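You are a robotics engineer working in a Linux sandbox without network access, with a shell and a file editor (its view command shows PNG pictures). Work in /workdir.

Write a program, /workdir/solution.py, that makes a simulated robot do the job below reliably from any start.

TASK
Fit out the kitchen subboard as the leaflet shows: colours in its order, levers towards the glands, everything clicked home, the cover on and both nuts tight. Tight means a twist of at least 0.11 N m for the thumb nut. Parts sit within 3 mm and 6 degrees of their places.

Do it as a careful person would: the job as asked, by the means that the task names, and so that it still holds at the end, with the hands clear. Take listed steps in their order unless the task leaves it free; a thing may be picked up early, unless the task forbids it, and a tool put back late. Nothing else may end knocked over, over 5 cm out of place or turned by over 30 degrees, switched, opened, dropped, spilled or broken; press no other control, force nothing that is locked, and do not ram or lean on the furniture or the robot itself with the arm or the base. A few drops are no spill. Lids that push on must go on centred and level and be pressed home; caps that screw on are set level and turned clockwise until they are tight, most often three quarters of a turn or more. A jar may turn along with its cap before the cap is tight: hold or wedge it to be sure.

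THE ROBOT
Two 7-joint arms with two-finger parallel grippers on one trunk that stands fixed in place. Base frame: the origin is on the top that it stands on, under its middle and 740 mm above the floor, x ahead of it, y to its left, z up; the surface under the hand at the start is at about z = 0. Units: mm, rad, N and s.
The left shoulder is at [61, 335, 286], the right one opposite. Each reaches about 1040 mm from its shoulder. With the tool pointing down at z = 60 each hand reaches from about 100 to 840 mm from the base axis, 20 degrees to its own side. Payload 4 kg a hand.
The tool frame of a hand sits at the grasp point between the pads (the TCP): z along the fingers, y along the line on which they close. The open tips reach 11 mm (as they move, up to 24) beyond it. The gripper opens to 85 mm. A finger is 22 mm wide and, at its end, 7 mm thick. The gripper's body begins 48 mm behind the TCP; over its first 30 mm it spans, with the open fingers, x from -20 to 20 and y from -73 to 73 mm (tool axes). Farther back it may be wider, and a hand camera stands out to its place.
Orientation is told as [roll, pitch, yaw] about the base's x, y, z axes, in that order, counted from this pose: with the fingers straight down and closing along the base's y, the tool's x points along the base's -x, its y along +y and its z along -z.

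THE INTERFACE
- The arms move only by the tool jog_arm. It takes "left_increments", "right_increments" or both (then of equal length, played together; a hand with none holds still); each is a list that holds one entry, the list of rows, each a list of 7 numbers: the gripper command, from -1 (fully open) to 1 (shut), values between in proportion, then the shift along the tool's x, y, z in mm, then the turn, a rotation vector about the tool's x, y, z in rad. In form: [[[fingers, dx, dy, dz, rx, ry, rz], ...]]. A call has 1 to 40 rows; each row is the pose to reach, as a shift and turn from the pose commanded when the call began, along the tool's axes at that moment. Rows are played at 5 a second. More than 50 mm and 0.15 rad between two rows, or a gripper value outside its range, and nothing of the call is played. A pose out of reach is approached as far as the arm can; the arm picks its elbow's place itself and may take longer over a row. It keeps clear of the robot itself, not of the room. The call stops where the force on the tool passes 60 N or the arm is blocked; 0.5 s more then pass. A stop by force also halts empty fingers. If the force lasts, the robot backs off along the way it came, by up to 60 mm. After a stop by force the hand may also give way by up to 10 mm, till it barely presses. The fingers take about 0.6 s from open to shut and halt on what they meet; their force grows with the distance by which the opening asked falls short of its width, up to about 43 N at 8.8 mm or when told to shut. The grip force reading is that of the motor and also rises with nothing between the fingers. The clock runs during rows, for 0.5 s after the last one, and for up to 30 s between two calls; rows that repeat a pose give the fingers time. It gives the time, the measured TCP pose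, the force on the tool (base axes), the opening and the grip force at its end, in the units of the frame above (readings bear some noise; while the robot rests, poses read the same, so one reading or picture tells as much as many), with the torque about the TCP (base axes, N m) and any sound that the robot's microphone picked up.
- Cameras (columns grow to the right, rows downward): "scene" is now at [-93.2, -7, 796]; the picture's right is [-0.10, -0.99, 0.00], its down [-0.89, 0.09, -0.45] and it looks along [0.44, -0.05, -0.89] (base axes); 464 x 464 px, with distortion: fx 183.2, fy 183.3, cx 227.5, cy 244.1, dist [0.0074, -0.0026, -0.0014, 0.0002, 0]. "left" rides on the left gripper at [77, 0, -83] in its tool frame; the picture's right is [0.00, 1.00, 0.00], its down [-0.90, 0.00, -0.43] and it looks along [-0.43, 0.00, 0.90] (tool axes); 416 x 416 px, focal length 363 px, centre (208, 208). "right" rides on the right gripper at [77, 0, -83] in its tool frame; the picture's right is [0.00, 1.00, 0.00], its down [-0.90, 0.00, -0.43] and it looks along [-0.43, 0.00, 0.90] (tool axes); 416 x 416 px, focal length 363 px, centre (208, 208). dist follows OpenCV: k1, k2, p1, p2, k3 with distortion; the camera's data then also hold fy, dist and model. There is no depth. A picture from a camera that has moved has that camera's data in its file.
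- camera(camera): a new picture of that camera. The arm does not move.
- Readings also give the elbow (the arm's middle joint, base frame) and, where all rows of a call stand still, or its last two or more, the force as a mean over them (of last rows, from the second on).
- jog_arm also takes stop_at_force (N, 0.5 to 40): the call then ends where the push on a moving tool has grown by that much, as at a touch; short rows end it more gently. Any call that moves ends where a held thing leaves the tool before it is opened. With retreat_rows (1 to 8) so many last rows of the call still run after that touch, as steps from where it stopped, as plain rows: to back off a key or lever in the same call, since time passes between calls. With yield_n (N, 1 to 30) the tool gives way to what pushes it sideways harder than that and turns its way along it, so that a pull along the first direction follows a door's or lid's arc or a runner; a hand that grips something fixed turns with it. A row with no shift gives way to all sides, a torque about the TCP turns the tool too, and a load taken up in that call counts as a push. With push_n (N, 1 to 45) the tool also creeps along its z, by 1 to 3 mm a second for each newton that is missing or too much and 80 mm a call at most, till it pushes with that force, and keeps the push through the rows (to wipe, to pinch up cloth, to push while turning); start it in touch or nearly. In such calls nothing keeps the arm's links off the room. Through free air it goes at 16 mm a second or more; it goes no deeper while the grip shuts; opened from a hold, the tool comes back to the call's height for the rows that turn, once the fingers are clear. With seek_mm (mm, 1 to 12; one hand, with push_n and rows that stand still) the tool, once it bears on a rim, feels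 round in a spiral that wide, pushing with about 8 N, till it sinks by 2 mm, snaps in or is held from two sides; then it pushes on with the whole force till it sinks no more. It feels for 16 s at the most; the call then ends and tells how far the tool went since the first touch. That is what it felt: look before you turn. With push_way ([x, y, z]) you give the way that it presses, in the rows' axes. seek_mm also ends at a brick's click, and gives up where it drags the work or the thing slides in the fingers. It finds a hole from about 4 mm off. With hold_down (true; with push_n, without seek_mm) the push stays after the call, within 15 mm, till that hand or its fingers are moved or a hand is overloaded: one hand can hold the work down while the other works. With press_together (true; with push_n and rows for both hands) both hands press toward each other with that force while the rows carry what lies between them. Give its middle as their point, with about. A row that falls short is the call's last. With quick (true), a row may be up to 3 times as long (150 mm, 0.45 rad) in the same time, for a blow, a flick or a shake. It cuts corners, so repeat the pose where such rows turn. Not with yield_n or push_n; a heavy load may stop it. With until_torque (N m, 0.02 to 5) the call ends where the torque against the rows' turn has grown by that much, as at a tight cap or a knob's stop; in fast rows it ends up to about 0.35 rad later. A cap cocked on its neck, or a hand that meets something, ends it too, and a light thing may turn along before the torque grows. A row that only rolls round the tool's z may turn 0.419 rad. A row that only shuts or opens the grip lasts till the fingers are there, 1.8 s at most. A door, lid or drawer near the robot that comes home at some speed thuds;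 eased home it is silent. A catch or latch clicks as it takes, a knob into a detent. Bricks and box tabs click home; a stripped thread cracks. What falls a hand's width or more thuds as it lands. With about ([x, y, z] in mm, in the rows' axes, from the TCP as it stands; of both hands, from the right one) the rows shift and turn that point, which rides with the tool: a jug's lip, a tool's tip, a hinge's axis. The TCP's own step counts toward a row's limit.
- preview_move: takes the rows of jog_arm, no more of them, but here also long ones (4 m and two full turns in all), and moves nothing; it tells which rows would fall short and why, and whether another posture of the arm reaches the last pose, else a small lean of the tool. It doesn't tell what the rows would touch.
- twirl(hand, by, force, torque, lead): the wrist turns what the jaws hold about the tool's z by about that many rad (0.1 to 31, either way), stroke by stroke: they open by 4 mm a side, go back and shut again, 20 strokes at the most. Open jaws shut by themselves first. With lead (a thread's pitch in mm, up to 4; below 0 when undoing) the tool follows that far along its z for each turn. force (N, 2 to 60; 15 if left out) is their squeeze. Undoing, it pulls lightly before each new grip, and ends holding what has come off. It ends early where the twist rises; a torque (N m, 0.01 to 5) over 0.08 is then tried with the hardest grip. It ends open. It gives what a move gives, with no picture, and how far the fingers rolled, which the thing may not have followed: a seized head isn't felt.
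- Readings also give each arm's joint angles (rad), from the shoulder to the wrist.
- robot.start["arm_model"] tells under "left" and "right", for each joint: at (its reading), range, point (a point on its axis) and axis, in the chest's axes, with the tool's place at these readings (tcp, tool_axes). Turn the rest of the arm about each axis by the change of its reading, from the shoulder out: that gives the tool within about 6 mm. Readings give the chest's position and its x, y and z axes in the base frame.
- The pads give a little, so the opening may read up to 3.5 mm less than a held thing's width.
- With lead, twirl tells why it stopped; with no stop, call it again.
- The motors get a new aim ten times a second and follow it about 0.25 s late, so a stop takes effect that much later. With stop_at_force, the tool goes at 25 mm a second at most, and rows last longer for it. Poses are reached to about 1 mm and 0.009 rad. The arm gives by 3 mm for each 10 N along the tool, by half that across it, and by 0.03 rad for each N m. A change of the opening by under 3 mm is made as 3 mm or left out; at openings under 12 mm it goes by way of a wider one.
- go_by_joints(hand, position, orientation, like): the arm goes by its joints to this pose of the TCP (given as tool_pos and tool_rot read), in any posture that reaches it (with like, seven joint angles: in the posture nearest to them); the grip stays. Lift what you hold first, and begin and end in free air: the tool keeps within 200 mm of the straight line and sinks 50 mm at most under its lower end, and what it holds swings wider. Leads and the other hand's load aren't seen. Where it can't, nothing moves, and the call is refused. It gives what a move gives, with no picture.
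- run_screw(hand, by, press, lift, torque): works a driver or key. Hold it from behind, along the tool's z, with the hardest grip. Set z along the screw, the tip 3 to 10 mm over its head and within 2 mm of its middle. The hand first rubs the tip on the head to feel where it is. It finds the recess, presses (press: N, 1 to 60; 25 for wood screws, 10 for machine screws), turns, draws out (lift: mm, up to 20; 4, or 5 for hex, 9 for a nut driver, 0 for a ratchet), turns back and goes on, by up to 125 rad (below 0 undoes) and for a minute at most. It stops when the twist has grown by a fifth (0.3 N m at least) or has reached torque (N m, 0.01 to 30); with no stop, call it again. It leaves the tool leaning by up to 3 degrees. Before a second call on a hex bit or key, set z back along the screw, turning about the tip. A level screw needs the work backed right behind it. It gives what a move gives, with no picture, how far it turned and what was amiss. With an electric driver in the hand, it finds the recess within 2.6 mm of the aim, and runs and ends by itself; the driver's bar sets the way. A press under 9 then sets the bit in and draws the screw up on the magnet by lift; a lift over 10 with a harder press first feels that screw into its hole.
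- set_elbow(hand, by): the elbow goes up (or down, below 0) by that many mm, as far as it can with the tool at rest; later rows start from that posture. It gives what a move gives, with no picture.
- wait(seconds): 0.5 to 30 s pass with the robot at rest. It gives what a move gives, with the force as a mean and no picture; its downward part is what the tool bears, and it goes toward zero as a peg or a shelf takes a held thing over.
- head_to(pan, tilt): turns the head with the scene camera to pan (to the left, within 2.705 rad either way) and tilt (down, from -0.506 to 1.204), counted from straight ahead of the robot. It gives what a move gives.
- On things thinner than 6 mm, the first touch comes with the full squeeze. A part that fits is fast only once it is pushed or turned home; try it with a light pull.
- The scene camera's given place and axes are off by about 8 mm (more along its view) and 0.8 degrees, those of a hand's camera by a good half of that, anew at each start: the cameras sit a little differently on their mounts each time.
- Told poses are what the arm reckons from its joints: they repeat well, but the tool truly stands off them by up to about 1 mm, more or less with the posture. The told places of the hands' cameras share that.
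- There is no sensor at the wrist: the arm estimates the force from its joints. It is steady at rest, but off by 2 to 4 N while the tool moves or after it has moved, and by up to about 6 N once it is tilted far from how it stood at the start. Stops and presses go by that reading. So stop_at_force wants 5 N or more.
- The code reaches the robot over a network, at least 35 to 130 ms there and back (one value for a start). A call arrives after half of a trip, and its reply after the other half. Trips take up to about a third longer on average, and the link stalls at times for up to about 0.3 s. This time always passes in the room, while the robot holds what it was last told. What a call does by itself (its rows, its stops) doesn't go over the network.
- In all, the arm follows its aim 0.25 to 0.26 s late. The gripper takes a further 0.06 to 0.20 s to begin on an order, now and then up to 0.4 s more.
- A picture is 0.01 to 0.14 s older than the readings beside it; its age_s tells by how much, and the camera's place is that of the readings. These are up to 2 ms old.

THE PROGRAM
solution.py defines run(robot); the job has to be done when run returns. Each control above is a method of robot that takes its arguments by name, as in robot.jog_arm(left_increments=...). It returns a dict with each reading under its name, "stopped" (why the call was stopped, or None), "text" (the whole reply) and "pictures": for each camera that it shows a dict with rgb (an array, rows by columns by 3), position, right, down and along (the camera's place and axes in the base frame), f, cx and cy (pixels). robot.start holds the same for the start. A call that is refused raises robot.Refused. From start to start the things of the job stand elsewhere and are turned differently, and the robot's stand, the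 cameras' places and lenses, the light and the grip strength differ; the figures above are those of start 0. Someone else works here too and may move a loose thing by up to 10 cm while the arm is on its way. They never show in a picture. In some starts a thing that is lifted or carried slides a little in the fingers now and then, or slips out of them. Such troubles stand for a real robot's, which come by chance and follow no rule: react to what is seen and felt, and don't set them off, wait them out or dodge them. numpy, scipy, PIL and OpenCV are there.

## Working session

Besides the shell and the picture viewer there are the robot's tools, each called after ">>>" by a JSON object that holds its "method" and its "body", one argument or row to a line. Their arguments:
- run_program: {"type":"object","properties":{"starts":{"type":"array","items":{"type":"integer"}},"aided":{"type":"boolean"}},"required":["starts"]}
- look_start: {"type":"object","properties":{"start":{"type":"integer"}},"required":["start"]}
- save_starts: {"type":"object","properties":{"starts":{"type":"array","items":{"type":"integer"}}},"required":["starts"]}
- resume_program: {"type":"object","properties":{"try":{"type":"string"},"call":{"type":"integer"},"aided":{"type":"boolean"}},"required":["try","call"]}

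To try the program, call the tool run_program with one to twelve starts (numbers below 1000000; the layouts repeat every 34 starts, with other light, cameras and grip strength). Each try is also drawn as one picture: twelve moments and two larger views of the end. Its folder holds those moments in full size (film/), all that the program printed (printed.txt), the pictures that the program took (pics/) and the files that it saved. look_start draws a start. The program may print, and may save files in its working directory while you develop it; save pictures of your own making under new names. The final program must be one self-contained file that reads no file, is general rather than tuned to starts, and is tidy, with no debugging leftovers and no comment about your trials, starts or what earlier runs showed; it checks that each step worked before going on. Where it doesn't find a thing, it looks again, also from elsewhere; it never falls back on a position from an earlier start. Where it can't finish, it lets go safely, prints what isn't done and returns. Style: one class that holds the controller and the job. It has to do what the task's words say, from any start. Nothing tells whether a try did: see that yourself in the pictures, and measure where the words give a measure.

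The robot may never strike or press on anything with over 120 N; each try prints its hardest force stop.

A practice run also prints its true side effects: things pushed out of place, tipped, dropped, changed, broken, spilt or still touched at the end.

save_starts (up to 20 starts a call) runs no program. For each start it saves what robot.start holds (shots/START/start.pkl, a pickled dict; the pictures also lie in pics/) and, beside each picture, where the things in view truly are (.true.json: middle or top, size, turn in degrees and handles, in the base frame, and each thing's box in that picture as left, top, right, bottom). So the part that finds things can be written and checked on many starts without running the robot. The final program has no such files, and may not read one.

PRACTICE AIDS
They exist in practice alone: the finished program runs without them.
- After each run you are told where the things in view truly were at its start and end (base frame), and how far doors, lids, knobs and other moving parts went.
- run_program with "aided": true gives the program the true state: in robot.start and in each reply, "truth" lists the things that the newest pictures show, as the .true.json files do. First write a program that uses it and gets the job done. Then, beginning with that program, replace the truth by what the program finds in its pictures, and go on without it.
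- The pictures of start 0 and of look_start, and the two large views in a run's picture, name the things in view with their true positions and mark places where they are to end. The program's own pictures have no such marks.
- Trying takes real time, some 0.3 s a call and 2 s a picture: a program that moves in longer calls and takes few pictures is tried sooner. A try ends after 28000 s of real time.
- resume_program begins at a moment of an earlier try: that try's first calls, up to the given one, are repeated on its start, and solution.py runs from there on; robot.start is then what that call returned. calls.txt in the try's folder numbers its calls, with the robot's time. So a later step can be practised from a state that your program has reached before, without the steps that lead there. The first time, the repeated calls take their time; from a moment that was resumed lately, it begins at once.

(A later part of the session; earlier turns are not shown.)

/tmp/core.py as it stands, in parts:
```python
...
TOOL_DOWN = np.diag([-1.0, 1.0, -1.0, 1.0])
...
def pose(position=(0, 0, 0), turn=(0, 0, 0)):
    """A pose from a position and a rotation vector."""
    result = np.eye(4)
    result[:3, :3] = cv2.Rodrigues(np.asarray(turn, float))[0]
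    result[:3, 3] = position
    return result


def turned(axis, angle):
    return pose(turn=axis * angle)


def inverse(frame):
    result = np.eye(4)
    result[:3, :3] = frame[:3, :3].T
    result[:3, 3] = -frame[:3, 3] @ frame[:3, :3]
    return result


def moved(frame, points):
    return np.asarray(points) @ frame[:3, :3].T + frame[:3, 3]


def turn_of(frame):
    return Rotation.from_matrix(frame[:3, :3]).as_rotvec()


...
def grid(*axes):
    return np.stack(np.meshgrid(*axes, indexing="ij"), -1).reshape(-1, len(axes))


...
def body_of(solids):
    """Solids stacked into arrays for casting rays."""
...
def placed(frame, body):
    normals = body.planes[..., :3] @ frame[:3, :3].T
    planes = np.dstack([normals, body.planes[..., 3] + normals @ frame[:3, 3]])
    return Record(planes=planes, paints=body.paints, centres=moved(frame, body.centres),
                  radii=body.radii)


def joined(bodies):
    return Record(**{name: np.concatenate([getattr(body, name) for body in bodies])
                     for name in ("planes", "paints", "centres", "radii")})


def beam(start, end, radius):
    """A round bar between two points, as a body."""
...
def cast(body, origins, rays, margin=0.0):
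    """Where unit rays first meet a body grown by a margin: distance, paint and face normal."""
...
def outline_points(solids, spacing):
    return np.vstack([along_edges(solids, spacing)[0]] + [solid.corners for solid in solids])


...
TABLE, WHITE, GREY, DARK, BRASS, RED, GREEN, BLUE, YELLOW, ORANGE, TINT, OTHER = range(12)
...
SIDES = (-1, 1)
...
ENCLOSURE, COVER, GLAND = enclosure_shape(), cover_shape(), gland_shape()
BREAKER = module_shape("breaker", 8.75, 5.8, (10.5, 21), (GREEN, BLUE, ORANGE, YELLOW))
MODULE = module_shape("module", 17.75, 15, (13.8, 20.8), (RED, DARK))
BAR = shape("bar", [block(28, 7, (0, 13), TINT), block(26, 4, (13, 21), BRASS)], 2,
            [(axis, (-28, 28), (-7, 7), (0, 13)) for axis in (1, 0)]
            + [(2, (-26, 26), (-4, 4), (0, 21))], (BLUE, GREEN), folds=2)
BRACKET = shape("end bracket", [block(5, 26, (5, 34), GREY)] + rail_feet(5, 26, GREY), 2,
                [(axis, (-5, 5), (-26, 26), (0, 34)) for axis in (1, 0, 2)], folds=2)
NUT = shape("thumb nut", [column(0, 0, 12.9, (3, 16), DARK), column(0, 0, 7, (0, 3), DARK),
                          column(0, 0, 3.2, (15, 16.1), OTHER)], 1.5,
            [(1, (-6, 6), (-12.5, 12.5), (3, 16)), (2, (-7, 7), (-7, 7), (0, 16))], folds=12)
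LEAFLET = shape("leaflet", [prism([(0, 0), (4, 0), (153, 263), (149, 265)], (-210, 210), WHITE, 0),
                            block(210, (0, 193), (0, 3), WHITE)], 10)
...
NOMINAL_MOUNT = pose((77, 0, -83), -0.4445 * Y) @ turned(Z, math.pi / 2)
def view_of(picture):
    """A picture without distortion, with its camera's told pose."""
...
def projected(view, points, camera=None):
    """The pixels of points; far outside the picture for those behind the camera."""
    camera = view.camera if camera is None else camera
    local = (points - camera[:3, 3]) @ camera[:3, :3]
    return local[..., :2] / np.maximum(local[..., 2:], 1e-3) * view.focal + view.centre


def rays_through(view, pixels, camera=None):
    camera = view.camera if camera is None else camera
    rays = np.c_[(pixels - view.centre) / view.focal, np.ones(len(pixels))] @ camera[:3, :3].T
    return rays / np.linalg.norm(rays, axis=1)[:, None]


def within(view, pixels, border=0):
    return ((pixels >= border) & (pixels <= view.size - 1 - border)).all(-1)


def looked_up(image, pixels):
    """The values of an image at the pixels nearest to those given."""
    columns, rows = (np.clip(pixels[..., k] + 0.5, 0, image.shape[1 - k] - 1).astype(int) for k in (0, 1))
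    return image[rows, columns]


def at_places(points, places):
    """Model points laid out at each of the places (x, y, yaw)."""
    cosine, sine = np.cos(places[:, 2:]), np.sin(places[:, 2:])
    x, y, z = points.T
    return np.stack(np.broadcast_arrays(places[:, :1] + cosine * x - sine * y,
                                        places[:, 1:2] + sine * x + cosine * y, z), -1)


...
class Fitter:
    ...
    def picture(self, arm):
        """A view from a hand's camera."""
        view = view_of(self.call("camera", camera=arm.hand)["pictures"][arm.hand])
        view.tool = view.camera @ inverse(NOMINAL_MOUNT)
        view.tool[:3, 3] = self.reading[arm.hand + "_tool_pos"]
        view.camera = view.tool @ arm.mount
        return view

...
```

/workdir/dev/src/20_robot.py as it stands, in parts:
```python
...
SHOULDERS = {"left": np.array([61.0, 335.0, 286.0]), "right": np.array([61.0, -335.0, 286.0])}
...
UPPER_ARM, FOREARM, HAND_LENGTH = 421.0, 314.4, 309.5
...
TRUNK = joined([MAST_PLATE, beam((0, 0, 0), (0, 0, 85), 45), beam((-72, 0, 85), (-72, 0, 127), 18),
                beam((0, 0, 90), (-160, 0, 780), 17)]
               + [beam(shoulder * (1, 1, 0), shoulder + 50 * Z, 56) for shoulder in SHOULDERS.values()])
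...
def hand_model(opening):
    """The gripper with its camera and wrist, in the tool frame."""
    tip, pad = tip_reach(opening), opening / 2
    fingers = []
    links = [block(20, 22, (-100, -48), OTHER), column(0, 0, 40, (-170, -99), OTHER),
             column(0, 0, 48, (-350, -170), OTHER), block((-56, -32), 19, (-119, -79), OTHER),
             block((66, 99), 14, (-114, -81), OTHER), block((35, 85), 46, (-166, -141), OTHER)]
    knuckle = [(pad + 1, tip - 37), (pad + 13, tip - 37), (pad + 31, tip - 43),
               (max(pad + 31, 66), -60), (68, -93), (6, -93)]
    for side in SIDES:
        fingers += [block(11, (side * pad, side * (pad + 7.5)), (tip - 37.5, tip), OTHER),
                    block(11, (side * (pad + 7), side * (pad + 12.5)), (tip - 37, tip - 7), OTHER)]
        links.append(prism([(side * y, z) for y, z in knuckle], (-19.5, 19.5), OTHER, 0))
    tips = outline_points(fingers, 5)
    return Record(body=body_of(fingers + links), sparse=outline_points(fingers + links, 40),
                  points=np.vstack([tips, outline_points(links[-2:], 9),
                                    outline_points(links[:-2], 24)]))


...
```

```bash
cd /workdir; cat > dev/data.py <<'E'
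import pickle,glob,json,os,sys,time
for _f in sorted(glob.glob('/workdir/dev/src/*.py')): exec(compile(open(_f).read(),_f,'exec'),globals())
np.set_printoptions(precision=2,suppress=True,linewidth=170)
STARTS=(1,2,5,6,8,9,10,12,13,15,17,18)
def load(s,run='013'):
    D=f'/workdir/runs/{run}_start{s}'; sc=pickle.load(open(D+'/scene.pkl','rb')); V=[];T={}
    for f in sorted(glob.glob(D+'/v*.pkl')):
        d=pickle.load(open(f,'rb')); (h,p),=d['pictures'].items()
        for t in d.get('truth',[]): T[(t['name'],tuple(t['centre']))]=t
        V.append(Record(hand=h,pic=p,reading=d,kind=f[-7:-4],file=f))
    return sc,V,list(T.values())
def save(im,f='/tmp/a.png'): cv2.imwrite(f,np.ascontiguousarray(im[...,::-1]))
def tiles(ims,cols):
    ims=list(ims)
    while len(ims)%cols: ims.append(ims[0]*0)
    return np.vstack([np.hstack(ims[k:k+cols]) for k in range(0,len(ims),cols)])
E
python3 - <<'E'
import sys;sys.path.insert(0,'/workdir/dev')
from data import *
for s in STARTS:
    sc,V,T=load(s)
    for h in('left','right'):
        o=[];r=[]
        for v in V:
            if v.hand!=h: continue
            c=view_of(v.pic).camera@inverse(NOMINAL_MOUNT)
            tool=pose(v.reading[h+'_tool_pos']);tool[:3,:3]=Rotation.from_euler('xyz',v.reading[h+'_tool_rot']).as_matrix();tool=tool@TOOL_DOWN
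            o.append(c[:3,3]-tool[:3,3]); r.append(turn_of(c@inverse(tool))*1000)
        o=np.array(o);r=np.array(r)
        print(s,h,np.median(o,0),1.48*np.median(abs(o-np.median(o,0)),0),np.median(r,0),r.std(0))
print({k:v for k,v in V[0].pic.items() if k!='rgb'})
E
```

```text
1 left [ 0.51  0.68 -0.11] [0.25 0.11 0.3 ] [ 0.02 -0.16  1.66] [0.57 0.54 0.68]
1 right [-0.42 -0.25 -0.34] [0.23 0.14 0.16] [-0.3   0.05  1.55] [0.76 0.53 0.83]
2 left [ 0.23 -1.12 -0.2 ] [0.23 0.13 0.1 ] [-0.77 -0.62 -0.34] [0.65 0.57 0.66]
2 right [ 0.14  0.58 -0.44] [0.22 0.19 0.09] [-0.72 -0.28  0.19] [0.64 0.53 0.64]
5 left [-1.02  0.15 -0.07] [0.13 0.27 0.14] [-0.05 -0.26  0.18] [0.63 0.5  0.71]
5 right [ 0.5  -0.38 -0.33] [0.17 0.18 0.13] [ 0.26 -0.04 -0.17] [0.61 0.69 0.7 ]
6 left [ 0.87  0.25 -0.1 ] [0.31 0.2  0.21] [ 0.33 -0.73  0.85] [0.65 1.   1.12]
6 right [-0.36  0.12 -0.33] [0.16 0.23 0.21] [-0.14 -0.92  0.86] [0.74 0.53 0.66]
8 left [-0.17 -0.97 -0.15] [0.23 0.14 0.14] [-0.99  0.48  1.38] [0.61 0.79 0.75]
8 right [ 0.45  0.32 -0.44] [0.21 0.34 0.06] [-0.86  0.67  1.27] [0.52 0.6  0.61]
9 left [-1.33  0.31 -0.09] [0.19 0.19 0.14] [0.11 1.03 1.04] [0.47 0.65 0.63]
9 right [ 0.49 -0.44 -0.44] [0.2  0.15 0.11] [0.51 1.39 1.11] [0.81 0.77 0.59]
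10 left [ 0.41 -1.19 -0.08] [0.2  0.21 0.17] [ 0.03  0.65 -0.16] [0.55 0.69 0.67]
10 right [-0.08  0.73 -0.45] [0.16 0.16 0.18] [ 0.    0.35 -0.58] [0.52 0.62 0.55]
12 left [ 0.31  0.82 -0.13] [0.27 0.17 0.15] [-0.28 -1.23  0.36] [0.49 0.67 0.71]
12 right [-0.18 -0.34 -0.26] [0.12 0.14 0.15] [-0.45 -1.5   0.24] [0.82 0.5  0.56]
13 left [ 0.12 -0.88 -0.1 ] [0.18 0.1  0.2 ] [-1.16  2.52  0.83] [0.79 0.64 0.62]
13 right [-0.3   0.45 -0.3 ] [0.28 0.27 0.19] [-1.19  2.45  0.72] [0.67 0.68 0.93]
15 left [ 0.01  0.52 -0.32] [1.45 1.24 0.64] [-0.15  1.28  0.09] [0.6  0.65 0.53]
15 right [-0.1  -0.43 -4.43] [0.41 0.58 0.2 ] [-0.23  1.3   0.23] [0.61 0.69 0.48]
17 left [ 0.79  1.04 -0.12] [0.15 0.15 0.21] [ 0.79 -1.91 -0.07] [0.76 0.6  0.63]
17 right [-0.55 -0.38 -0.49] [0.15 0.22 0.14] [ 0.46 -2.34 -0.1 ] [0.51 0.72 0.59]
18 left [ 0.5   1.15 -0.02] [0.23 0.25 0.22] [-0.46  0.49 -1.78] [0.45 0.68 0.47]
18 right [-0.63 -0.44 -0.47] [0.22 0.37 0.16] [-0.48  0.58 -1.68] [0.55 0.72 0.63]
{'position': array([ 414.2, -130.6,  378. ]), 'right': array([ 0.38,  0.92, -0.  ]), 'down': array([ 0.89, -0.37, -0.25]), 'along': array([-0.23,  0.09, -0.97]), 'f': 363.0, 'cx': 208.0, 'cy': 208.0, 'age_s': 0.022}
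```

```bash
cd /workdir; python3 - <<'E'
import sys;sys.path.insert(0,'/workdir/dev')
from data import *
sc,V,T=load(15)
for v in V:
    h=v.hand
    c=view_of(v.pic).camera@inverse(NOMINAL_MOUNT)
    print(h,v.kind,c[:3,3].round(),c[:3,3]-v.reading[h+'_tool_pos'],v.reading[h+'_wrist_force'],str(v.reading['stopped'])[:70])
E
```

```text
right cal [ 297. -105.  177.] [ 2.15 -0.08 -3.98] [-1.5, 0.8, 0.8] None
right cal [ 425. -143.  261.] [-0.71 -0.31 -4.26] [-1.4, 0.4, 0.9] None
right cal [ 335. -202.  261.] [ 0.13  0.53 -4.43] [-0.5, -0.9, 0.5] None
right cal [389.  24. 239.] [-1.15 -3.36 -3.44] [0.1, 0.6, 0.4] None
right cal [ 389. -159.  163.] [-1.92  1.55 -3.22] [-1.1, 0.1, 0.8] None
right cal [335. -33. 165.] [ 0.14 -1.23 -4.55] [-0.9, -1.6, -0.4] None
right cal [ 239. -106.  261.] [ 0.68 -0.56 -4.46] [-0.2, 1.3, 0.5] None
right sur [ 658. -105.  329.] [-0.1  -0.66 -4.56] [-0.2, 0.8, 0.5] None
right sur [ 662. -653.  329.] [-0.19 -0.08 -4.66] [-1.0, 0.8, -0.1] None
right sur [ 657. -525.  328.] [-0.01 -0.24 -4.55] [-0.3, -0.3, 0.8] None
right sur [ 498. -525.  328.] [-0.41 -0.44 -4.45] [0.2, -0.5, -0.7] None
right sur [ 337. -524.  329.] [-0.37 -0.43 -4.35] [-1.2, 0.5, -0.7] None
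right sur [ 183. -257.  329.] [-0.34 -0.85 -4.62] [-1.1, 0.3, 0.7] None
right sur [ 663. -258.  328.] [-0.21 -0.85 -4.5 ] [0.4, -0.4, 0.7] None
right sur [196.  18. 329.] [ 0.26 -0.82 -4.6 ] [2.0, -1.0, -0.5] None
right sur [ 196. -508.  329.] [ 0.18  0.2  -4.39] [-1.5, 0.0, 1.1] None
right sur [ 516. -647.  328.] [ 0.19  0.05 -4.33] [-1.6, -0.6, -0.5] None
right sur [ -21. -722.  319.] [ 1.1   0.82 -4.25] [0.7, -0.2, 0.6] None
right sur [  18. -525.  328.] [-0.29 -0.66 -4.28] [-0.6, 0.2, -0.5] None
left cal [334.  -9. 265.] [-0.55 -1.62  0.25] [-0.8, -1.3, 0.5] None
left cal [ 293. -104.  179.] [-2.44  0.52 -0.98] [0.1, 0.9, 0.0] None
left cal [422. -68. 266.] [-2.67 -0.08  0.25] [0.5, -0.8, -0.2] None
left cal [ 390. -161.  164.] [ 0.34 -0.58 -1.15] [-0.1, 0.6, -0.2] None
left cal [390.  29. 241.] [-0.33  1.78 -1.4 ] [-0.1, -0.6, -1.0] None
left cal [ 335. -137.  182.] [-0.76  2.39  0.08] [-1.1, 1.2, 0.9] None
left cal [ 238. -105.  266.] [1.06 0.49 0.36] [0.5, -0.7, 0.2] None
left sur [  19. -105.  333.] [ 0.94  0.38 -0.16] [2.0, -0.9, -1.5] None
left sur [ 18. -90. 498.] [0.97 0.54 0.13] [-0.7, -1.6, -1.5] None
left sur [343.  25. 333.] [ 0.44  1.78 -0.19] [-0.8, 0.7, -0.4] None
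left sur [ 438. -104.  323.] [ 0.89  0.3  -0.79] [-0.6, -0.6, 1.0] None
left sur [659. 176. 333.] [ 1.13  0.66 -0.45] [0.0, -1.6, -0.2] None
left sur [662. 445. 334.] [0.43 1.75 0.19] [-0.1, -1.2, -0.1] None
left sur [514. 440. 333.] [-0.99  2.24 -0.19] [-0.4, -0.6, 0.1] None
left sur [499. 315. 333.] [ 1.07  0.52 -0.02] [-1.7, 0.3, -0.9] None
left sur [194. 539. 322.] [-0.6   2.29 -0.56] [-0.1, 0.3, 0.8] None
left sur [-26. 514. 321.] [-1.88  1.7  -0.93] [0.3, -0.3, -1.6] None
left sur [237. 511. 329.] [ 1.19  0.4  -0.48] [-0.9, -0.3, 0.3] None
left sur [ 129. -209.  330.] [-2.13 -0.1  -0.7 ] [-0.1, 0.2, -0.5] None
left sur [ 25. 268. 368.] [-2.45 -0.54 -0.68] [-1.7, -0.3, -1.1] None
```

```bash
cd /workdir
cat > dev/src/35_edges.py <<'E'
OPPONENTS = np.float32([[1, 1, 1], [3, -3, 0], [1.2, 1.2, -2.4]]) / 3
EDGE_BINS = 8
ON_TABLE = np.array([10, 10, 1.0, 0.003, 0.003, 0.2])


def depth_map(view, body, margin):
    """The distance to a body at each pixel, in steps of four pixels."""
    columns, rows = (np.arange(1.5, side, 4) for side in view.size)
    rays = rays_through(view, grid(rows, columns)[:, ::-1])
    depth = np.float32(cast(body, view.camera[:3, 3], rays, margin)[0]).reshape(len(rows), -1)
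    return cv2.resize(depth, tuple(view.size.tolist()), interpolation=cv2.INTER_NEAREST)


def edge_responses(view, spread):
    """For each edge direction, how well an edge of it shows within some pixels; from 0 to 1."""
    image = cv2.GaussianBlur(view.colours, (0, 0), 0.7)
    dx, dy = (cv2.Sobel(image, cv2.CV_32F, k, 1 - k, scale=1 / 8) for k in (1, 0))
    xx, xy, yy = (dx * dx).sum(2), (dx * dy).sum(2), (dy * dy).sum(2)
    strength = np.sqrt(np.hypot(xx - yy, 2 * xy)) / (image[..., 0] + 30)
    strength = np.clip((strength - 0.012) / 0.05, 0, 1)
    double = np.arctan2(2 * xy, xx - yy)
    disc = cv2.getStructuringElement(cv2.MORPH_ELLIPSE, (2 * spread + 1,) * 2)
    return np.dstack([cv2.dilate(strength * np.maximum(np.cos(double - math.tau * k / EDGE_BINS), 0) ** 2, disc)
                      for k in range(EDGE_BINS)])


def edge_bin(normals):
    return np.round(np.arctan2(normals[..., 1], normals[..., 0]) * EDGE_BINS / math.pi).astype(int) % EDGE_BINS


def in_sight(view, points, world=None):
    """Which points lie in a picture with neither the robot nor a given body before them."""
    pixels, rays = projected(view, points), points - view.camera[:3, 3]
    ranges = np.linalg.norm(rays, axis=1)
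    seen = within(view, pixels, 4) & (ranges < looked_up(view.robot, pixels))
    if world is not None:
        rays = rays[seen] / ranges[seen, None]
        seen[seen] = cast(world, view.camera[:3, 3], rays, 1.0)[0] > ranges[seen] - 4
    return seen


def shown_edges(view, model, frame, world=None):
    """The points of a model that make edges in a view, with their pixels and the edges' normals."""
    camera = inverse(frame) @ view.camera
    points, ways = model.edges
    seen = in_sight(view, moved(frame, points), world)
    points, ways = points[seen], ways[seen]
    pixels, ranges = projected(view, points, camera), np.linalg.norm(points - camera[:3, 3], axis=1)
    along = projected(view, points + ways, camera) - pixels
    lengths = np.linalg.norm(along, axis=1)
    normals = along[:, ::-1] * (-1, 1) / (lengths[:, None] + 1e-9)
    (near, paint, facing), (far, other_paint, other_facing) = (
        cast(model.body, camera[:3, 3], rays_through(view, pixels + 0.2 * side * normals, camera))
        for side in SIDES)
    shown = (paint != other_paint) | ((facing * other_facing).sum(1) < 0.8) | (abs(near - far) > 3)
    shown &= (abs(np.minimum(near, far) - ranges) < 1.2) & (lengths * ranges > 0.35 * view.focal[0])
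    return Record(points=points[shown], pixels=pixels[shown], normals=normals[shown])


def matched_edges(view, model, frame, radius, world=None):
    """A model's edges in a view, each with the place and weight of the nearest edge of the picture."""
    edges = shown_edges(view, model, frame, world)
    if not len(edges.points):
        edges.offsets = edges.lines = edges.weights = np.zeros(0)
        return edges
    steps = np.arange(-radius - 1, radius + 1.01, 0.25)
    across = edges.pixels[:, None] + steps[:, None] * edges.normals[:, None]
    along = edges.normals[:, None, ::-1] * (-1, 1)
    before, middle, after = (cv2.remap(view.colours, np.float32(across + k * along), None, cv2.INTER_CUBIC)
                             for k in (-1.5, 0, 1.5))
    profile = (before + middle + after) / 3
    slope = np.linalg.norm(profile[:, 4:] - profile[:, :-4], axis=2)
    aslant = np.linalg.norm(after - before, axis=2)[:, 2:-2] / 3
    contrast = (slope - aslant) / (profile[:, 2:-2, 0] + 30)
    steps = steps[2:-2]
    peaks = (slope[:, 1:-1] >= slope[:, :-2]) & (slope[:, 1:-1] > slope[:, 2:])
    merit = peaks * np.sqrt(np.clip(contrast[:, 1:-1], 0, 0.4)) * np.exp(-(steps[1:-1] / radius) ** 2)
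    best, rows = merit.argmax(1) + 1, np.arange(len(merit))
    left, top, right = (slope[rows, best + k] for k in (-1, 0, 1))
    edges.offsets = steps[best] + np.clip((left - right) / np.minimum(left - 2 * top + right, -1e-6), -1, 1) / 8
    edges.lines = (edges.pixels * edges.normals).sum(1) + edges.offsets
    edges.weights = (merit.max(1) > 0) * np.clip((contrast[rows, best] - 0.02) / 0.08, 0, 1)
    return edges


def edge_errors(view, edges, frame, centre):
    """The errors of matched edges in pixels, and their slopes as the model and as the camera move."""
    points = moved(frame, edges.points)
    local = moved(inverse(view.camera), points)
    errors = (projected(view, points) * edges.normals).sum(1) - edges.lines
    flat = edges.normals * view.focal / local[:, 2:]
    slope = np.c_[flat, -(flat * local[:, :2]).sum(1) / local[:, 2]]
    outer = slope @ view.camera[:3, :3].T
    return errors, np.c_[outer, np.cross(points - centre, outer)], -np.c_[slope, np.cross(local, slope)]


def robust_step(errors, slopes, weights, scale, spread, so_far):
    """The change that best cancels errors, heedless of outliers and within an expected spread."""
    step, prior = np.zeros(len(spread)), 1 / np.square(spread)
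    for _ in range(4):
        trust = weights / (1 + ((errors + slopes @ step) / scale) ** 2)
        step = -np.linalg.solve(slopes.T @ (slopes * trust[:, None]) + np.diag(prior),
                                slopes.T @ (trust * errors) + prior * so_far)
    return step


def nudged(frame, centre, step):
    """A pose shifted, and turned about a point."""
    return pose(centre + step[:3], step[3:]) @ pose(-centre) @ frame


def fitted(views, model, frame, radii=(3, 2, 1.5), spread=ON_TABLE, world=None, axes=np.eye(3)):
    """The pose that lays a model's edges on those of the pictures; it may change by about spread."""
    basis, so_far = np.kron(np.eye(2), axes), np.zeros(6)
    for radius in radii:
        centre = moved(frame, model.middle)
        matches = [matched_edges(view, model, frame, radius, world) for view in views]
        errors, slopes, _ = map(np.concatenate, zip(*(edge_errors(view, edges, frame, centre)
                                                      for view, edges in zip(views, matches))))
        weights = np.concatenate([edges.weights for edges in matches])
        step = robust_step(errors, slopes @ basis, weights, 0.3 * radius, spread, so_far)
        frame, so_far = nudged(frame, centre, basis @ step), so_far + step
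    return frame


def support(view, model, frame, world=None):
    """The share of a model's edges that a picture shows in their places, and their number."""
    edges = matched_edges(view, model, frame, 2, world)
    hits = edges.weights * np.exp(-(edges.offsets / 0.9) ** 2)
    return hits.sum() / max(len(hits), 1), len(hits)


def best_nearby(views, model, frame, shifts, turns):
    """Of a pose's neighbours on the table, the one whose edges show best."""
    centre = moved(frame, model.middle) * (1, 1, 0)
    places = grid(shifts, shifts, turns)
    scores = np.zeros(len(places))
    for view in views:
        edges = shown_edges(view, model, frame)
        some = slice(None, None, len(edges.points) // 200 + 1)
        pixels = projected(view, centre + at_places(moved(frame, edges.points[some]) - centre, places))
        columns, rows = (np.clip(pixels[..., k] + 0.5, 0, view.size[k] - 1).astype(int) for k in (0, 1))
        scores += edge_responses(view, 1)[rows, columns, edge_bin(edges.normals[some])].sum(1)
    x, y, yaw = places[scores.argmax()]
    return nudged(frame, centre, np.array([x, y, 0, 0, 0, yaw]))


def calibrated(views, mount, enclosure):
    """A hand camera's mount and the enclosure's pose from several views; None if too few show it."""
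    matches = []
    for view in views:
        frame = best_nearby([view], ENCLOSURE, enclosure, np.arange(-26, 27, 2), np.radians(np.arange(-5, 6)))
        frame = fitted([view], ENCLOSURE, frame, (5, 4, 3, 2), np.array([10, 10, 10, 0.02, 0.02, 0.05]))
        share, count = support(view, ENCLOSURE, frame)
        if share > 0.3 and count > 150:
            matches.append((view, matched_edges(view, ENCLOSURE, frame, 1.5)))
    if len(matches) < 4:
        return None
    spread = np.r_[30, 30, 10, 0.003, 0.003, 0.1, [6] * 3, [0.012] * 3,
                   ([0.3] * 3 + [0.001] * 3) * len(matches)]
    so_far, weights = np.zeros(len(spread)), np.concatenate([edges.weights for _, edges in matches]) / 4
    for scale in (20, 5, 1, 0.5, 0.5):
        errors, slopes = [], []
        for k, (view, edges) in enumerate(matches):
            own = slice(12 + 6 * k, 18 + 6 * k)
            view.camera = view.tool @ mount @ pose(*so_far[own].reshape(2, 3))
            error, by_model, by_camera = edge_errors(view, edges, enclosure, enclosure[:3, 3])
            slope = np.c_[by_model, by_camera, np.zeros((len(error), len(spread) - 12))]
            slope[:, own] = by_camera
            errors.append(error)
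            slopes.append(slope)
        step = robust_step(np.concatenate(errors), np.vstack(slopes), weights, scale, spread, so_far)
        enclosure = nudged(enclosure, enclosure[:3, 3], step[:6])
        mount, so_far = mount @ pose(step[6:9], step[9:12]), so_far + step
    return mount, enclosure, so_far


E
cat >> dev/data.py <<'E'
def tool_of(r,h):
    tool=pose(r[h+'_tool_pos']);tool[:3,:3]=Rotation.from_euler('xyz',r[h+'_tool_rot']).as_matrix();return tool@TOOL_DOWN
def mk(v,mount=None,bias=np.zeros(3)):
    w=view_of(v.pic); w.tool=pose(bias)@tool_of(v.reading,v.hand); w.hand=v.hand; w.file=v.file
    w.mount=inverse(w.tool)@w.camera if mount is None else mount
    w.camera=w.tool@w.mount; w.colours=np.float32(w.rgb)@OPPONENTS.T
    bodies=[TRUNK]
    for h in SHOULDERS:
        t=tool_of(v.reading,h); hm=hand_model(round(min(85,v.reading[h+'_gripper_width'])))
        el=np.array(v.reading[h+'_elbow']); wr=t[:3,3]-HAND_LENGTH*t[:3,2]
        bodies+=[beam(SHOULDERS[h],el,55),beam(el,wr,50),placed(t,hm.fingers if h==v.hand else hm.body)]
    w.robot=depth_map(w,joined(bodies),3)
    return w
def drawn(view,items,S=2,world=None):
    im=cv2.resize((255*(view.rgb/255.)**.8).astype('uint8'),None,fx=S,fy=S,interpolation=cv2.INTER_CUBIC)
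    for m,f,*c in items:
        for p in (shown_edges(view,m,f,world).pixels+.5)*S-.5: cv2.circle(im,(int(p[0]*16),int(p[1]*16)),12,c[0] if c else (255,0,255),-1,cv2.LINE_AA,4)
    return im
E
python3 - <<'E'
import re
p='/workdir/dev/src/20_robot.py';s=open(p).read()
s=s.replace("return Record(body=body_of(fingers + links), sparse=outline_points(fingers + links, 40),","return Record(body=body_of(fingers + links), fingers=body_of(fingers + links[-2:]),\n                  sparse=outline_points(fingers + links, 40),")
open(p,'w').write(s)
E
cat > dev/t_cal.py <<'E'
from data import *
out={}
for s in STARTS:
    sc,V,T=load(s); E={}
    for h in('right','left'):
        t=time.time()
        C=[v for v in V if v.hand==h and v.kind=='cal']; m0=mk(C[0]).mount
        W=[mk(v,m0) for v in C]
        r=calibrated(W,m0,sc['enc'])
        if r is None: print(s,h,'FAIL');continue
        m,e,sf=r; E[h]=(m,e)
        print(s,h[0],'n',(len(sf)-12)//6,'mount',sf[6:9],sf[9:12]*1e3,'enc',e[:3,3],e[:2,2]*1e3,np.degrees(math.atan2(e[1,0],e[0,0])).round(2),'pv',sf[12:].reshape(-1,6).std(0)*[1,1,1,1e3,1e3,1e3],'sup',np.array([support(w,ENCLOSURE,e)[0] for w in W]).min().round(2),round(time.time()-t,1))
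    out[s]=E
pickle.dump(out,open('/workdir/dev/cal.pk','wb'))
E
cd dev; python3 t_cal.py
```

```text
1 r n 7 mount [ 2.62 -2.93 -5.78] [-2.19 -6.09 -0.71] enc [ 327.09 -100.15    0.08] [-0.12  0.24] -90.06 pv [0.03 0.05 0.1  0.25 0.21 0.37] sup 0.8 2.8
1 l n 7 mount [-0.3  -3.04 -1.61] [ 0.12 -0.93  1.96] enc [327.25 -99.9    0.1 ] [-0.45 -0.02] -89.95 pv [0.08 0.06 0.11 0.32 0.27 0.23] sup 0.78 2.8
2 r n 7 mount [ 3.08  1.27 -0.32] [5.71 1.75 1.08] enc [ 327.01 -100.34    0.08] [0.21 0.67] -89.96 pv [0.05 0.04 0.07 0.18 0.21 0.25] sup 0.78 2.6
2 l n 7 mount [-2.72 -2.05  0.69] [-6.02  6.78 -6.47] enc [327.1  -99.47   0.13] [ 0.06 -0.52] -90.01 pv [0.05 0.07 0.18 0.29 0.24 0.24] sup 0.78 2.7
5 r n 7 mount [ 4.22 -3.25 -2.08] [ 4.39  7.14 -1.47] enc [ 326.69 -100.6     0.96] [0.89 1.11] -90.01 pv [0.13 0.08 0.08 0.33 0.5  0.31] sup 0.83 2.7
5 l n 7 mount [-2.04 -0.86 -0.05] [-1.54  1.27 -0.31] enc [ 326.65 -100.02   -0.18] [ 0.89 -0.31] -90.0 pv [0.06 0.06 0.06 0.25 0.34 0.55] sup 0.79 2.8
6 r n 7 mount [-1.57 -0.64  4.08] [-3.18 -0.08 -2.28] enc [ 327.17 -300.27   -0.31] [0.26 0.68] -89.94 pv [0.08 0.08 0.05 0.32 0.36 0.26] sup 0.77 2.7
6 l n 7 mount [ 2.28  0.14 -1.72] [-4.47  2.47 -4.11] enc [ 326.98 -299.74    0.13] [-0.48 -0.64] -89.98 pv [0.04 0.06 0.07 0.26 0.21 0.28] sup 0.7 2.7
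8 r n 7 mount [-0.79  2.71 -5.55] [ 3.36  2.41 -3.68] enc [326.71 200.14   0.43] [ 0.33 -0.32] -89.94 pv [0.07 0.03 0.08 0.11 0.27 0.3 ] sup 0.82 2.8
8 l n 7 mount [ 2.58 -2.08 -4.66] [-6.18 -0.74  5.68] enc [326.96 200.71   0.72] [ 0.17 -0.36] -89.85 pv [0.1  0.05 0.11 0.21 0.39 0.18] sup 0.75 2.9
9 r n 7 mount [-0.2   0.28  1.15] [ 1.74 -0.02  0.95] enc [ 326.62 -299.71    0.7 ] [ 1.1  -0.61] -90.03 pv [0.19 0.12 0.1  0.44 0.68 0.36] sup 0.69 2.8
9 l n 7 mount [ 3.01 -1.46  3.39] [-3.45  8.24  5.66] enc [ 327.33 -299.48   -0.76] [ 1.13 -1.55] -90.04 pv [0.05 0.06 0.07 0.2  0.19 0.32] sup 0.82 2.7
10 r n 7 mount [-1.97 -3.31 -3.05] [-9.31  4.64  1.85] enc [ 277.38 -150.18   -0.02] [-0.22  0.65] -89.93 pv [0.1  0.06 0.09 0.3  0.37 0.35] sup 0.81 2.7
10 l n 7 mount [ 4.89 -1.37 -8.61] [1.05 5.76 6.58] enc [ 277.5  -149.94   -0.  ] [ 0.   -0.04] -90.01 pv [0.04 0.07 0.11 0.27 0.14 0.26] sup 0.65 2.8
12 r n 7 mount [ 4.23 -0.07  3.15] [6.55 3.75 4.37] enc [326.65 300.26  -0.03] [0.96 0.33] -89.98 pv [0.05 0.06 0.07 0.24 0.2  0.2 ] sup 0.82 2.7
12 l n 7 mount [-2.98  0.72 -0.56] [-6.11 -5.31 -3.4 ] enc [327.32 299.43  -0.52] [-0.9   0.89] -89.96 pv [0.13 0.07 0.08 0.3  0.58 0.34] sup 0.75 2.8
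13 r n 7 mount [1.08 2.84 0.53] [-4.17  9.73 -7.5 ] enc [327.2  300.57   0.02] [ 0.69 -0.7 ] -90.02 pv [0.04 0.05 0.05 0.21 0.18 0.42] sup 0.82 2.8
13 l n 7 mount [-1.57  0.92 -1.57] [-4.26 -1.29  4.58] enc [326.81 300.    -0.15] [ 0.9  -0.41] -90.0 pv [0.06 0.07 0.09 0.26 0.22 0.23] sup 0.76 3.1
15 r n 6 mount [ -4.62   3.65 -15.21] [3.35 0.08 1.97] enc [ 327.13 -100.19   -0.09] [-0.97 -0.55] -90.07 pv [0.06 0.04 0.19 0.16 0.22 0.19] sup 0.24 2.8
15 l n 7 mount [-0.89  7.21 -5.78] [-2.  -3.3  3.5] enc [ 326.79 -100.13   -0.53] [ 0.98 -0.64] -89.87 pv [0.05 0.05 0.08 0.2  0.19 0.1 ] sup 0.69 2.9
17 r n 7 mount [-0.17  4.56  2.72] [ 3.94 -0.75 -3.42] enc [372.74 193.4    0.79] [-0.14 -2.05] -135.11 pv [0.06 0.03 0.13 0.15 0.27 0.29] sup 0.81 2.9
17 l n 7 mount [-3.14  2.64 -7.6 ] [-4.02 -1.55  7.52] enc [373.16 193.    -0.52] [-0.55  1.5 ] -135.05 pv [0.09 0.08 0.05 0.25 0.35 0.2 ] sup 0.62 3.1
18 r n 7 mount [-1.17 -1.32  3.67] [ 5.35 -3.95 -3.97] enc [327.15 -99.82  -0.3 ] [ 0.13 -0.29] -90.01 pv [0.08 0.08 0.09 0.24 0.33 0.16] sup 0.6 2.9
18 l n 7 mount [-2.41 -2.45  7.14] [-3.92 -6.77 -4.68] enc [ 326.6  -100.74    0.03] [0.71 0.52] -89.99 pv [0.09 0.06 0.11 0.24 0.34 0.46] sup 0.75 2.8
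```

```bash
cd /workdir/dev; cat >> data.py <<'E'
NAMES={'cable gland':(GLAND,None),'board cover':(COVER,None),'red main switch':(MODULE,RED),'black safety module':(MODULE,DARK),'green breaker':(BREAKER,GREEN),'blue breaker':(BREAKER,BLUE),'orange breaker':(BREAKER,ORANGE),'yellow breaker':(BREAKER,YELLOW),'end bracket':(BRACKET,None),'blue neutral bar':(BAR,BLUE),'green earth bar':(BAR,GREEN),'thumb nut':(NUT,None)}
def scene(s):
    f='/tmp/scene%d.pk'%s
    if os.path.exists(f): return pickle.load(open(f,'rb'))
    sc,V,T=load(s); cal=pickle.load(open('/workdir/dev/cal.pk','rb'))[s]
    W=[mk(v,cal[v.hand][0]) for v in V]
    for w,v in zip(W,V): w.kind=v.kind
    r=(cal['left'][1],sc['leaf'],W,T); pickle.dump(r,open(f,'wb')); return r
E
cat > t_col.py <<'E'
from data import *
S=[]
for s in STARTS:
    enc,leaf,W,T=scene(s); things=[]
    for t in T:
        if t['name'] not in NAMES: continue
        m,tint=NAMES[t['name']]; c=np.array(t['centre']); ch=[]
        Rs=[turned(Z,np.radians(t['yaw']))] if t['tilt']<5 else [turned(Z,np.radians(t['yaw'])+k*np.pi/2)@turned(X if m is BAR else Y,sg*np.pi/2) for k in range(4) for sg in SIDES]
        ws=[w for w in W if in_sight(w,c[None])[0]]
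        if not ws: continue
        for R in Rs:
            f=pose(c)@R@pose(-m.middle); ch.append((sum(support(w,m,f)[0] for w in ws[:4]),f))
        f=max(ch,key=lambda x:x[0])[1]; f2=fitted(ws,m,f)
        things.append((m,tint,f2))
    world=joined([placed(enc,ENCLOSURE.body),placed(leaf,LEAFLET.body)]+[placed(f,m.body) for m,_,f in things])
    pickle.dump([(m.name,t,f) for m,t,f in things],open('/tmp/true%d.pk'%s,'wb'))
    for wi,w in enumerate(W):
        P=moved(enc,grid(np.arange(-680,680,15),np.arange(-380,460,15),[0])); P=P[in_sight(w,P,world)]
        if len(P)<30: continue
        tb=looked_up(w.rgb,projected(w,P)).astype(float)
        L=np.log(tb+8); ref=np.median(L,0)
        S+=[(s,wi,w.hand,'table',TABLE,1,*c,*ref) for c in L[::len(L)//25+1]]
        for m,tint,f in things+[(ENCLOSURE,None,enc)]:
            px=projected(w,moved(f,m.outline)); lo,hi=np.maximum(px.min(0),4),np.minimum(px.max(0),411)
            if (hi-lo<3).any(): continue
            st=max(2,int((hi-lo).max()/14)); g=grid(np.arange(int(lo[0]),hi[0],st),np.arange(int(lo[1]),hi[1],st)); b=placed(f,m.body)
            d,p,n=cast(b,w.camera[:3,3],rays_through(w,g)); ok=d<1e5
            for o in([1.2,0],[-1.2,0],[0,1.2],[0,-1.2]):
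                d2,p2,n2=cast(b,w.camera[:3,3],rays_through(w,g+o)); ok&=(p2==p)&((n*n2).sum(1)>.9)
            ok[ok]=in_sight(w,w.camera[:3,3]+rays_through(w,g[ok])*d[ok,None],world)
            for gi,pi,ni in zip(g[ok],p[ok],n[ok]): S.append((s,wi,w.hand,m.name,tint if pi==TINT else pi,ni[2],*np.log(looked_up(w.rgb,gi)+8.),*ref))
pickle.dump(S,open('/tmp/col.pk','wb'))
E
time python3 t_col.py; cat > t_col2.py <<'E'
from data import *
S=pickle.load(open('/tmp/col.pk','rb'))
A=np.array([[r[0],r[4],r[5],*r[6:]] for r in S],float); nm=np.array([r[3] for r in S]); hd=np.array([r[2] for r in S])
col={TABLE:(150,90,40),WHITE:(255,255,255),GREY:(130,130,160),DARK:(255,0,255),BRASS:(0,255,255),RED:(255,0,0),GREEN:(0,255,0),BLUE:(60,60,255),YELLOW:(255,255,0),ORANGE:(255,140,0),OTHER:None}
ims=[]
for top in(1,0):
  for mode in(0,1):
    im=np.zeros((600,800,3),'uint8')
    for i in np.random.permutation(len(A)):
        a=A[i]
        if col[a[1]] is None or nm[i]=='enclosure' or (a[2]>.9)!=top and a[1]!=TABLE: continue
        d=a[3:6]-a[6:9]; u,v,l=d[0]-d[1],d[2]-d[1],d.mean()
        p=(400+u*200,300-v*150) if mode==0 else (500+(d[0]-d[2])*200,300-l*120)
        cv2.circle(im,(int(p[0]),int(p[1])),0,col[a[1]],-1)
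    ims.append(im)
save(tiles(ims,2))
for s in STARTS:
  for h in('left','right'):
    k=(A[:,0]==s)&(hd==h); e=k&(nm=='enclosure')&(A[:,1]==GREY)&(A[:,2]>.9); t=k&(A[:,1]==TABLE); w=k&(A[:,1]==WHITE)&(A[:,2]>.9)&(nm!='enclosure')
    f=lambda m:np.median(np.c_[A[m,3]-A[m,4],A[m,5]-A[m,4],A[m,3:6].mean(1)],0)
    print(s,h[0],'table',f(t),'enc',f(e),'white',f(w),'t-e',f(t)-f(e))
E
python3 t_col2.py
```

```text
1 l table [ 0.19 -0.34  4.69] enc [-0.02 -0.04  5.06] white [-0.01 -0.04  5.36] t-e [ 0.21 -0.3  -0.37]
1 r table [ 0.21 -0.34  4.76] enc [ 0.01 -0.06  4.9 ] white [ 0.02 -0.06  5.36] t-e [ 0.19 -0.28 -0.14]
2 l table [ 0.18 -0.33  4.66] enc [-0.03 -0.03  4.98] white [-0.02 -0.03  5.28] t-e [ 0.2  -0.29 -0.32]
2 r table [ 0.22 -0.35  4.91] enc [ 0.03 -0.07  5.  ] white [ 0.04 -0.06  5.45] t-e [ 0.19 -0.28 -0.09]
5 l table [ 0.26 -0.34  4.71] enc [ 0.05 -0.05  4.98] white [ 0.06 -0.06  5.37] t-e [ 0.21 -0.29 -0.27]
5 r table [ 0.27 -0.34  4.73] enc [ 0.07 -0.06  4.85] white [ 0.07 -0.06  5.28] t-e [ 0.2  -0.28 -0.12]
6 l table [ 0.23 -0.28  4.72] enc [0.03 0.   5.03] white [ 0.04 -0.02  5.27] t-e [ 0.21 -0.28 -0.31]
6 r table [ 0.23 -0.28  4.91] enc [0.03 0.   4.99] white [ 0.03 -0.01  5.48] t-e [ 0.2  -0.28 -0.08]
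8 l table [ 0.25 -0.35  4.67] enc [ 0.05 -0.06  4.93] white [ 0.04 -0.06  5.29] t-e [ 0.2  -0.3  -0.27]
8 r table [ 0.23 -0.35  4.78] enc [ 0.03 -0.06  4.87] white [ 0.01 -0.04  5.46] t-e [ 0.2  -0.28 -0.09]
9 l table [ 0.16 -0.23  4.7 ] enc [-0.05  0.05  5.08] white [-0.02  0.02  5.28] t-e [ 0.21 -0.28 -0.38]
9 r table [ 0.15 -0.23  4.78] enc [-0.05  0.04  4.87] white [-0.01  0.01  5.39] t-e [ 0.2  -0.28 -0.1 ]
10 l table [ 0.22 -0.32  4.76] enc [ 0.02 -0.02  5.12] white [ 0.02 -0.02  5.35] t-e [ 0.2  -0.29 -0.36]
10 r table [ 0.22 -0.33  5.04] enc [ 0.04 -0.05  5.2 ] white [ 0.03 -0.04  5.46] t-e [ 0.17 -0.27 -0.16]
12 l table [ 0.19 -0.24  4.81] enc [-0.01  0.05  5.03] white [0.   0.02 5.39] t-e [ 0.2  -0.28 -0.22]
12 r table [ 0.2  -0.25  4.81] enc [0.   0.03 4.96] white [0.01 0.   5.41] t-e [ 0.2  -0.28 -0.15]
13 l table [ 0.22 -0.35  4.72] enc [ 0.02 -0.06  4.9 ] white [ 0.02 -0.06  5.27] t-e [ 0.2  -0.29 -0.18]
13 r table [ 0.16 -0.3   4.72] enc [-0.03 -0.02  4.88] white [-0.03 -0.02  5.27] t-e [ 0.2  -0.28 -0.16]
15 l table [ 0.19 -0.31  4.75] enc [-0.02 -0.02  5.1 ] white [-0.   -0.03  5.42] t-e [ 0.2  -0.29 -0.35]
15 r table [ 0.13 -0.27  5.14] enc [-0.06  0.01  5.19] white [0.   0.   5.57] t-e [ 0.19 -0.27 -0.05]
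17 l table [ 0.23 -0.32  4.92] enc [ 0.03 -0.04  5.17] white [ 0.05 -0.05  5.4 ] t-e [ 0.2  -0.28 -0.25]
17 r table [ 0.19 -0.31  4.71] enc [-0.01 -0.02  4.9 ] white [-0.   -0.03  5.4 ] t-e [ 0.2  -0.28 -0.19]
18 l table [ 0.22 -0.33  4.85] enc [ 0.02 -0.04  5.21] white [ 0.03 -0.05  5.42] t-e [ 0.2  -0.29 -0.36]
18 r table [ 0.16 -0.29  5.08] enc [-0.02 -0.02  5.22] white [-0.01 -0.02  5.49] t-e [ 0.18 -0.27 -0.14]
real	0m35.624s
user	0m41.497s
sys	0m2.153s
```

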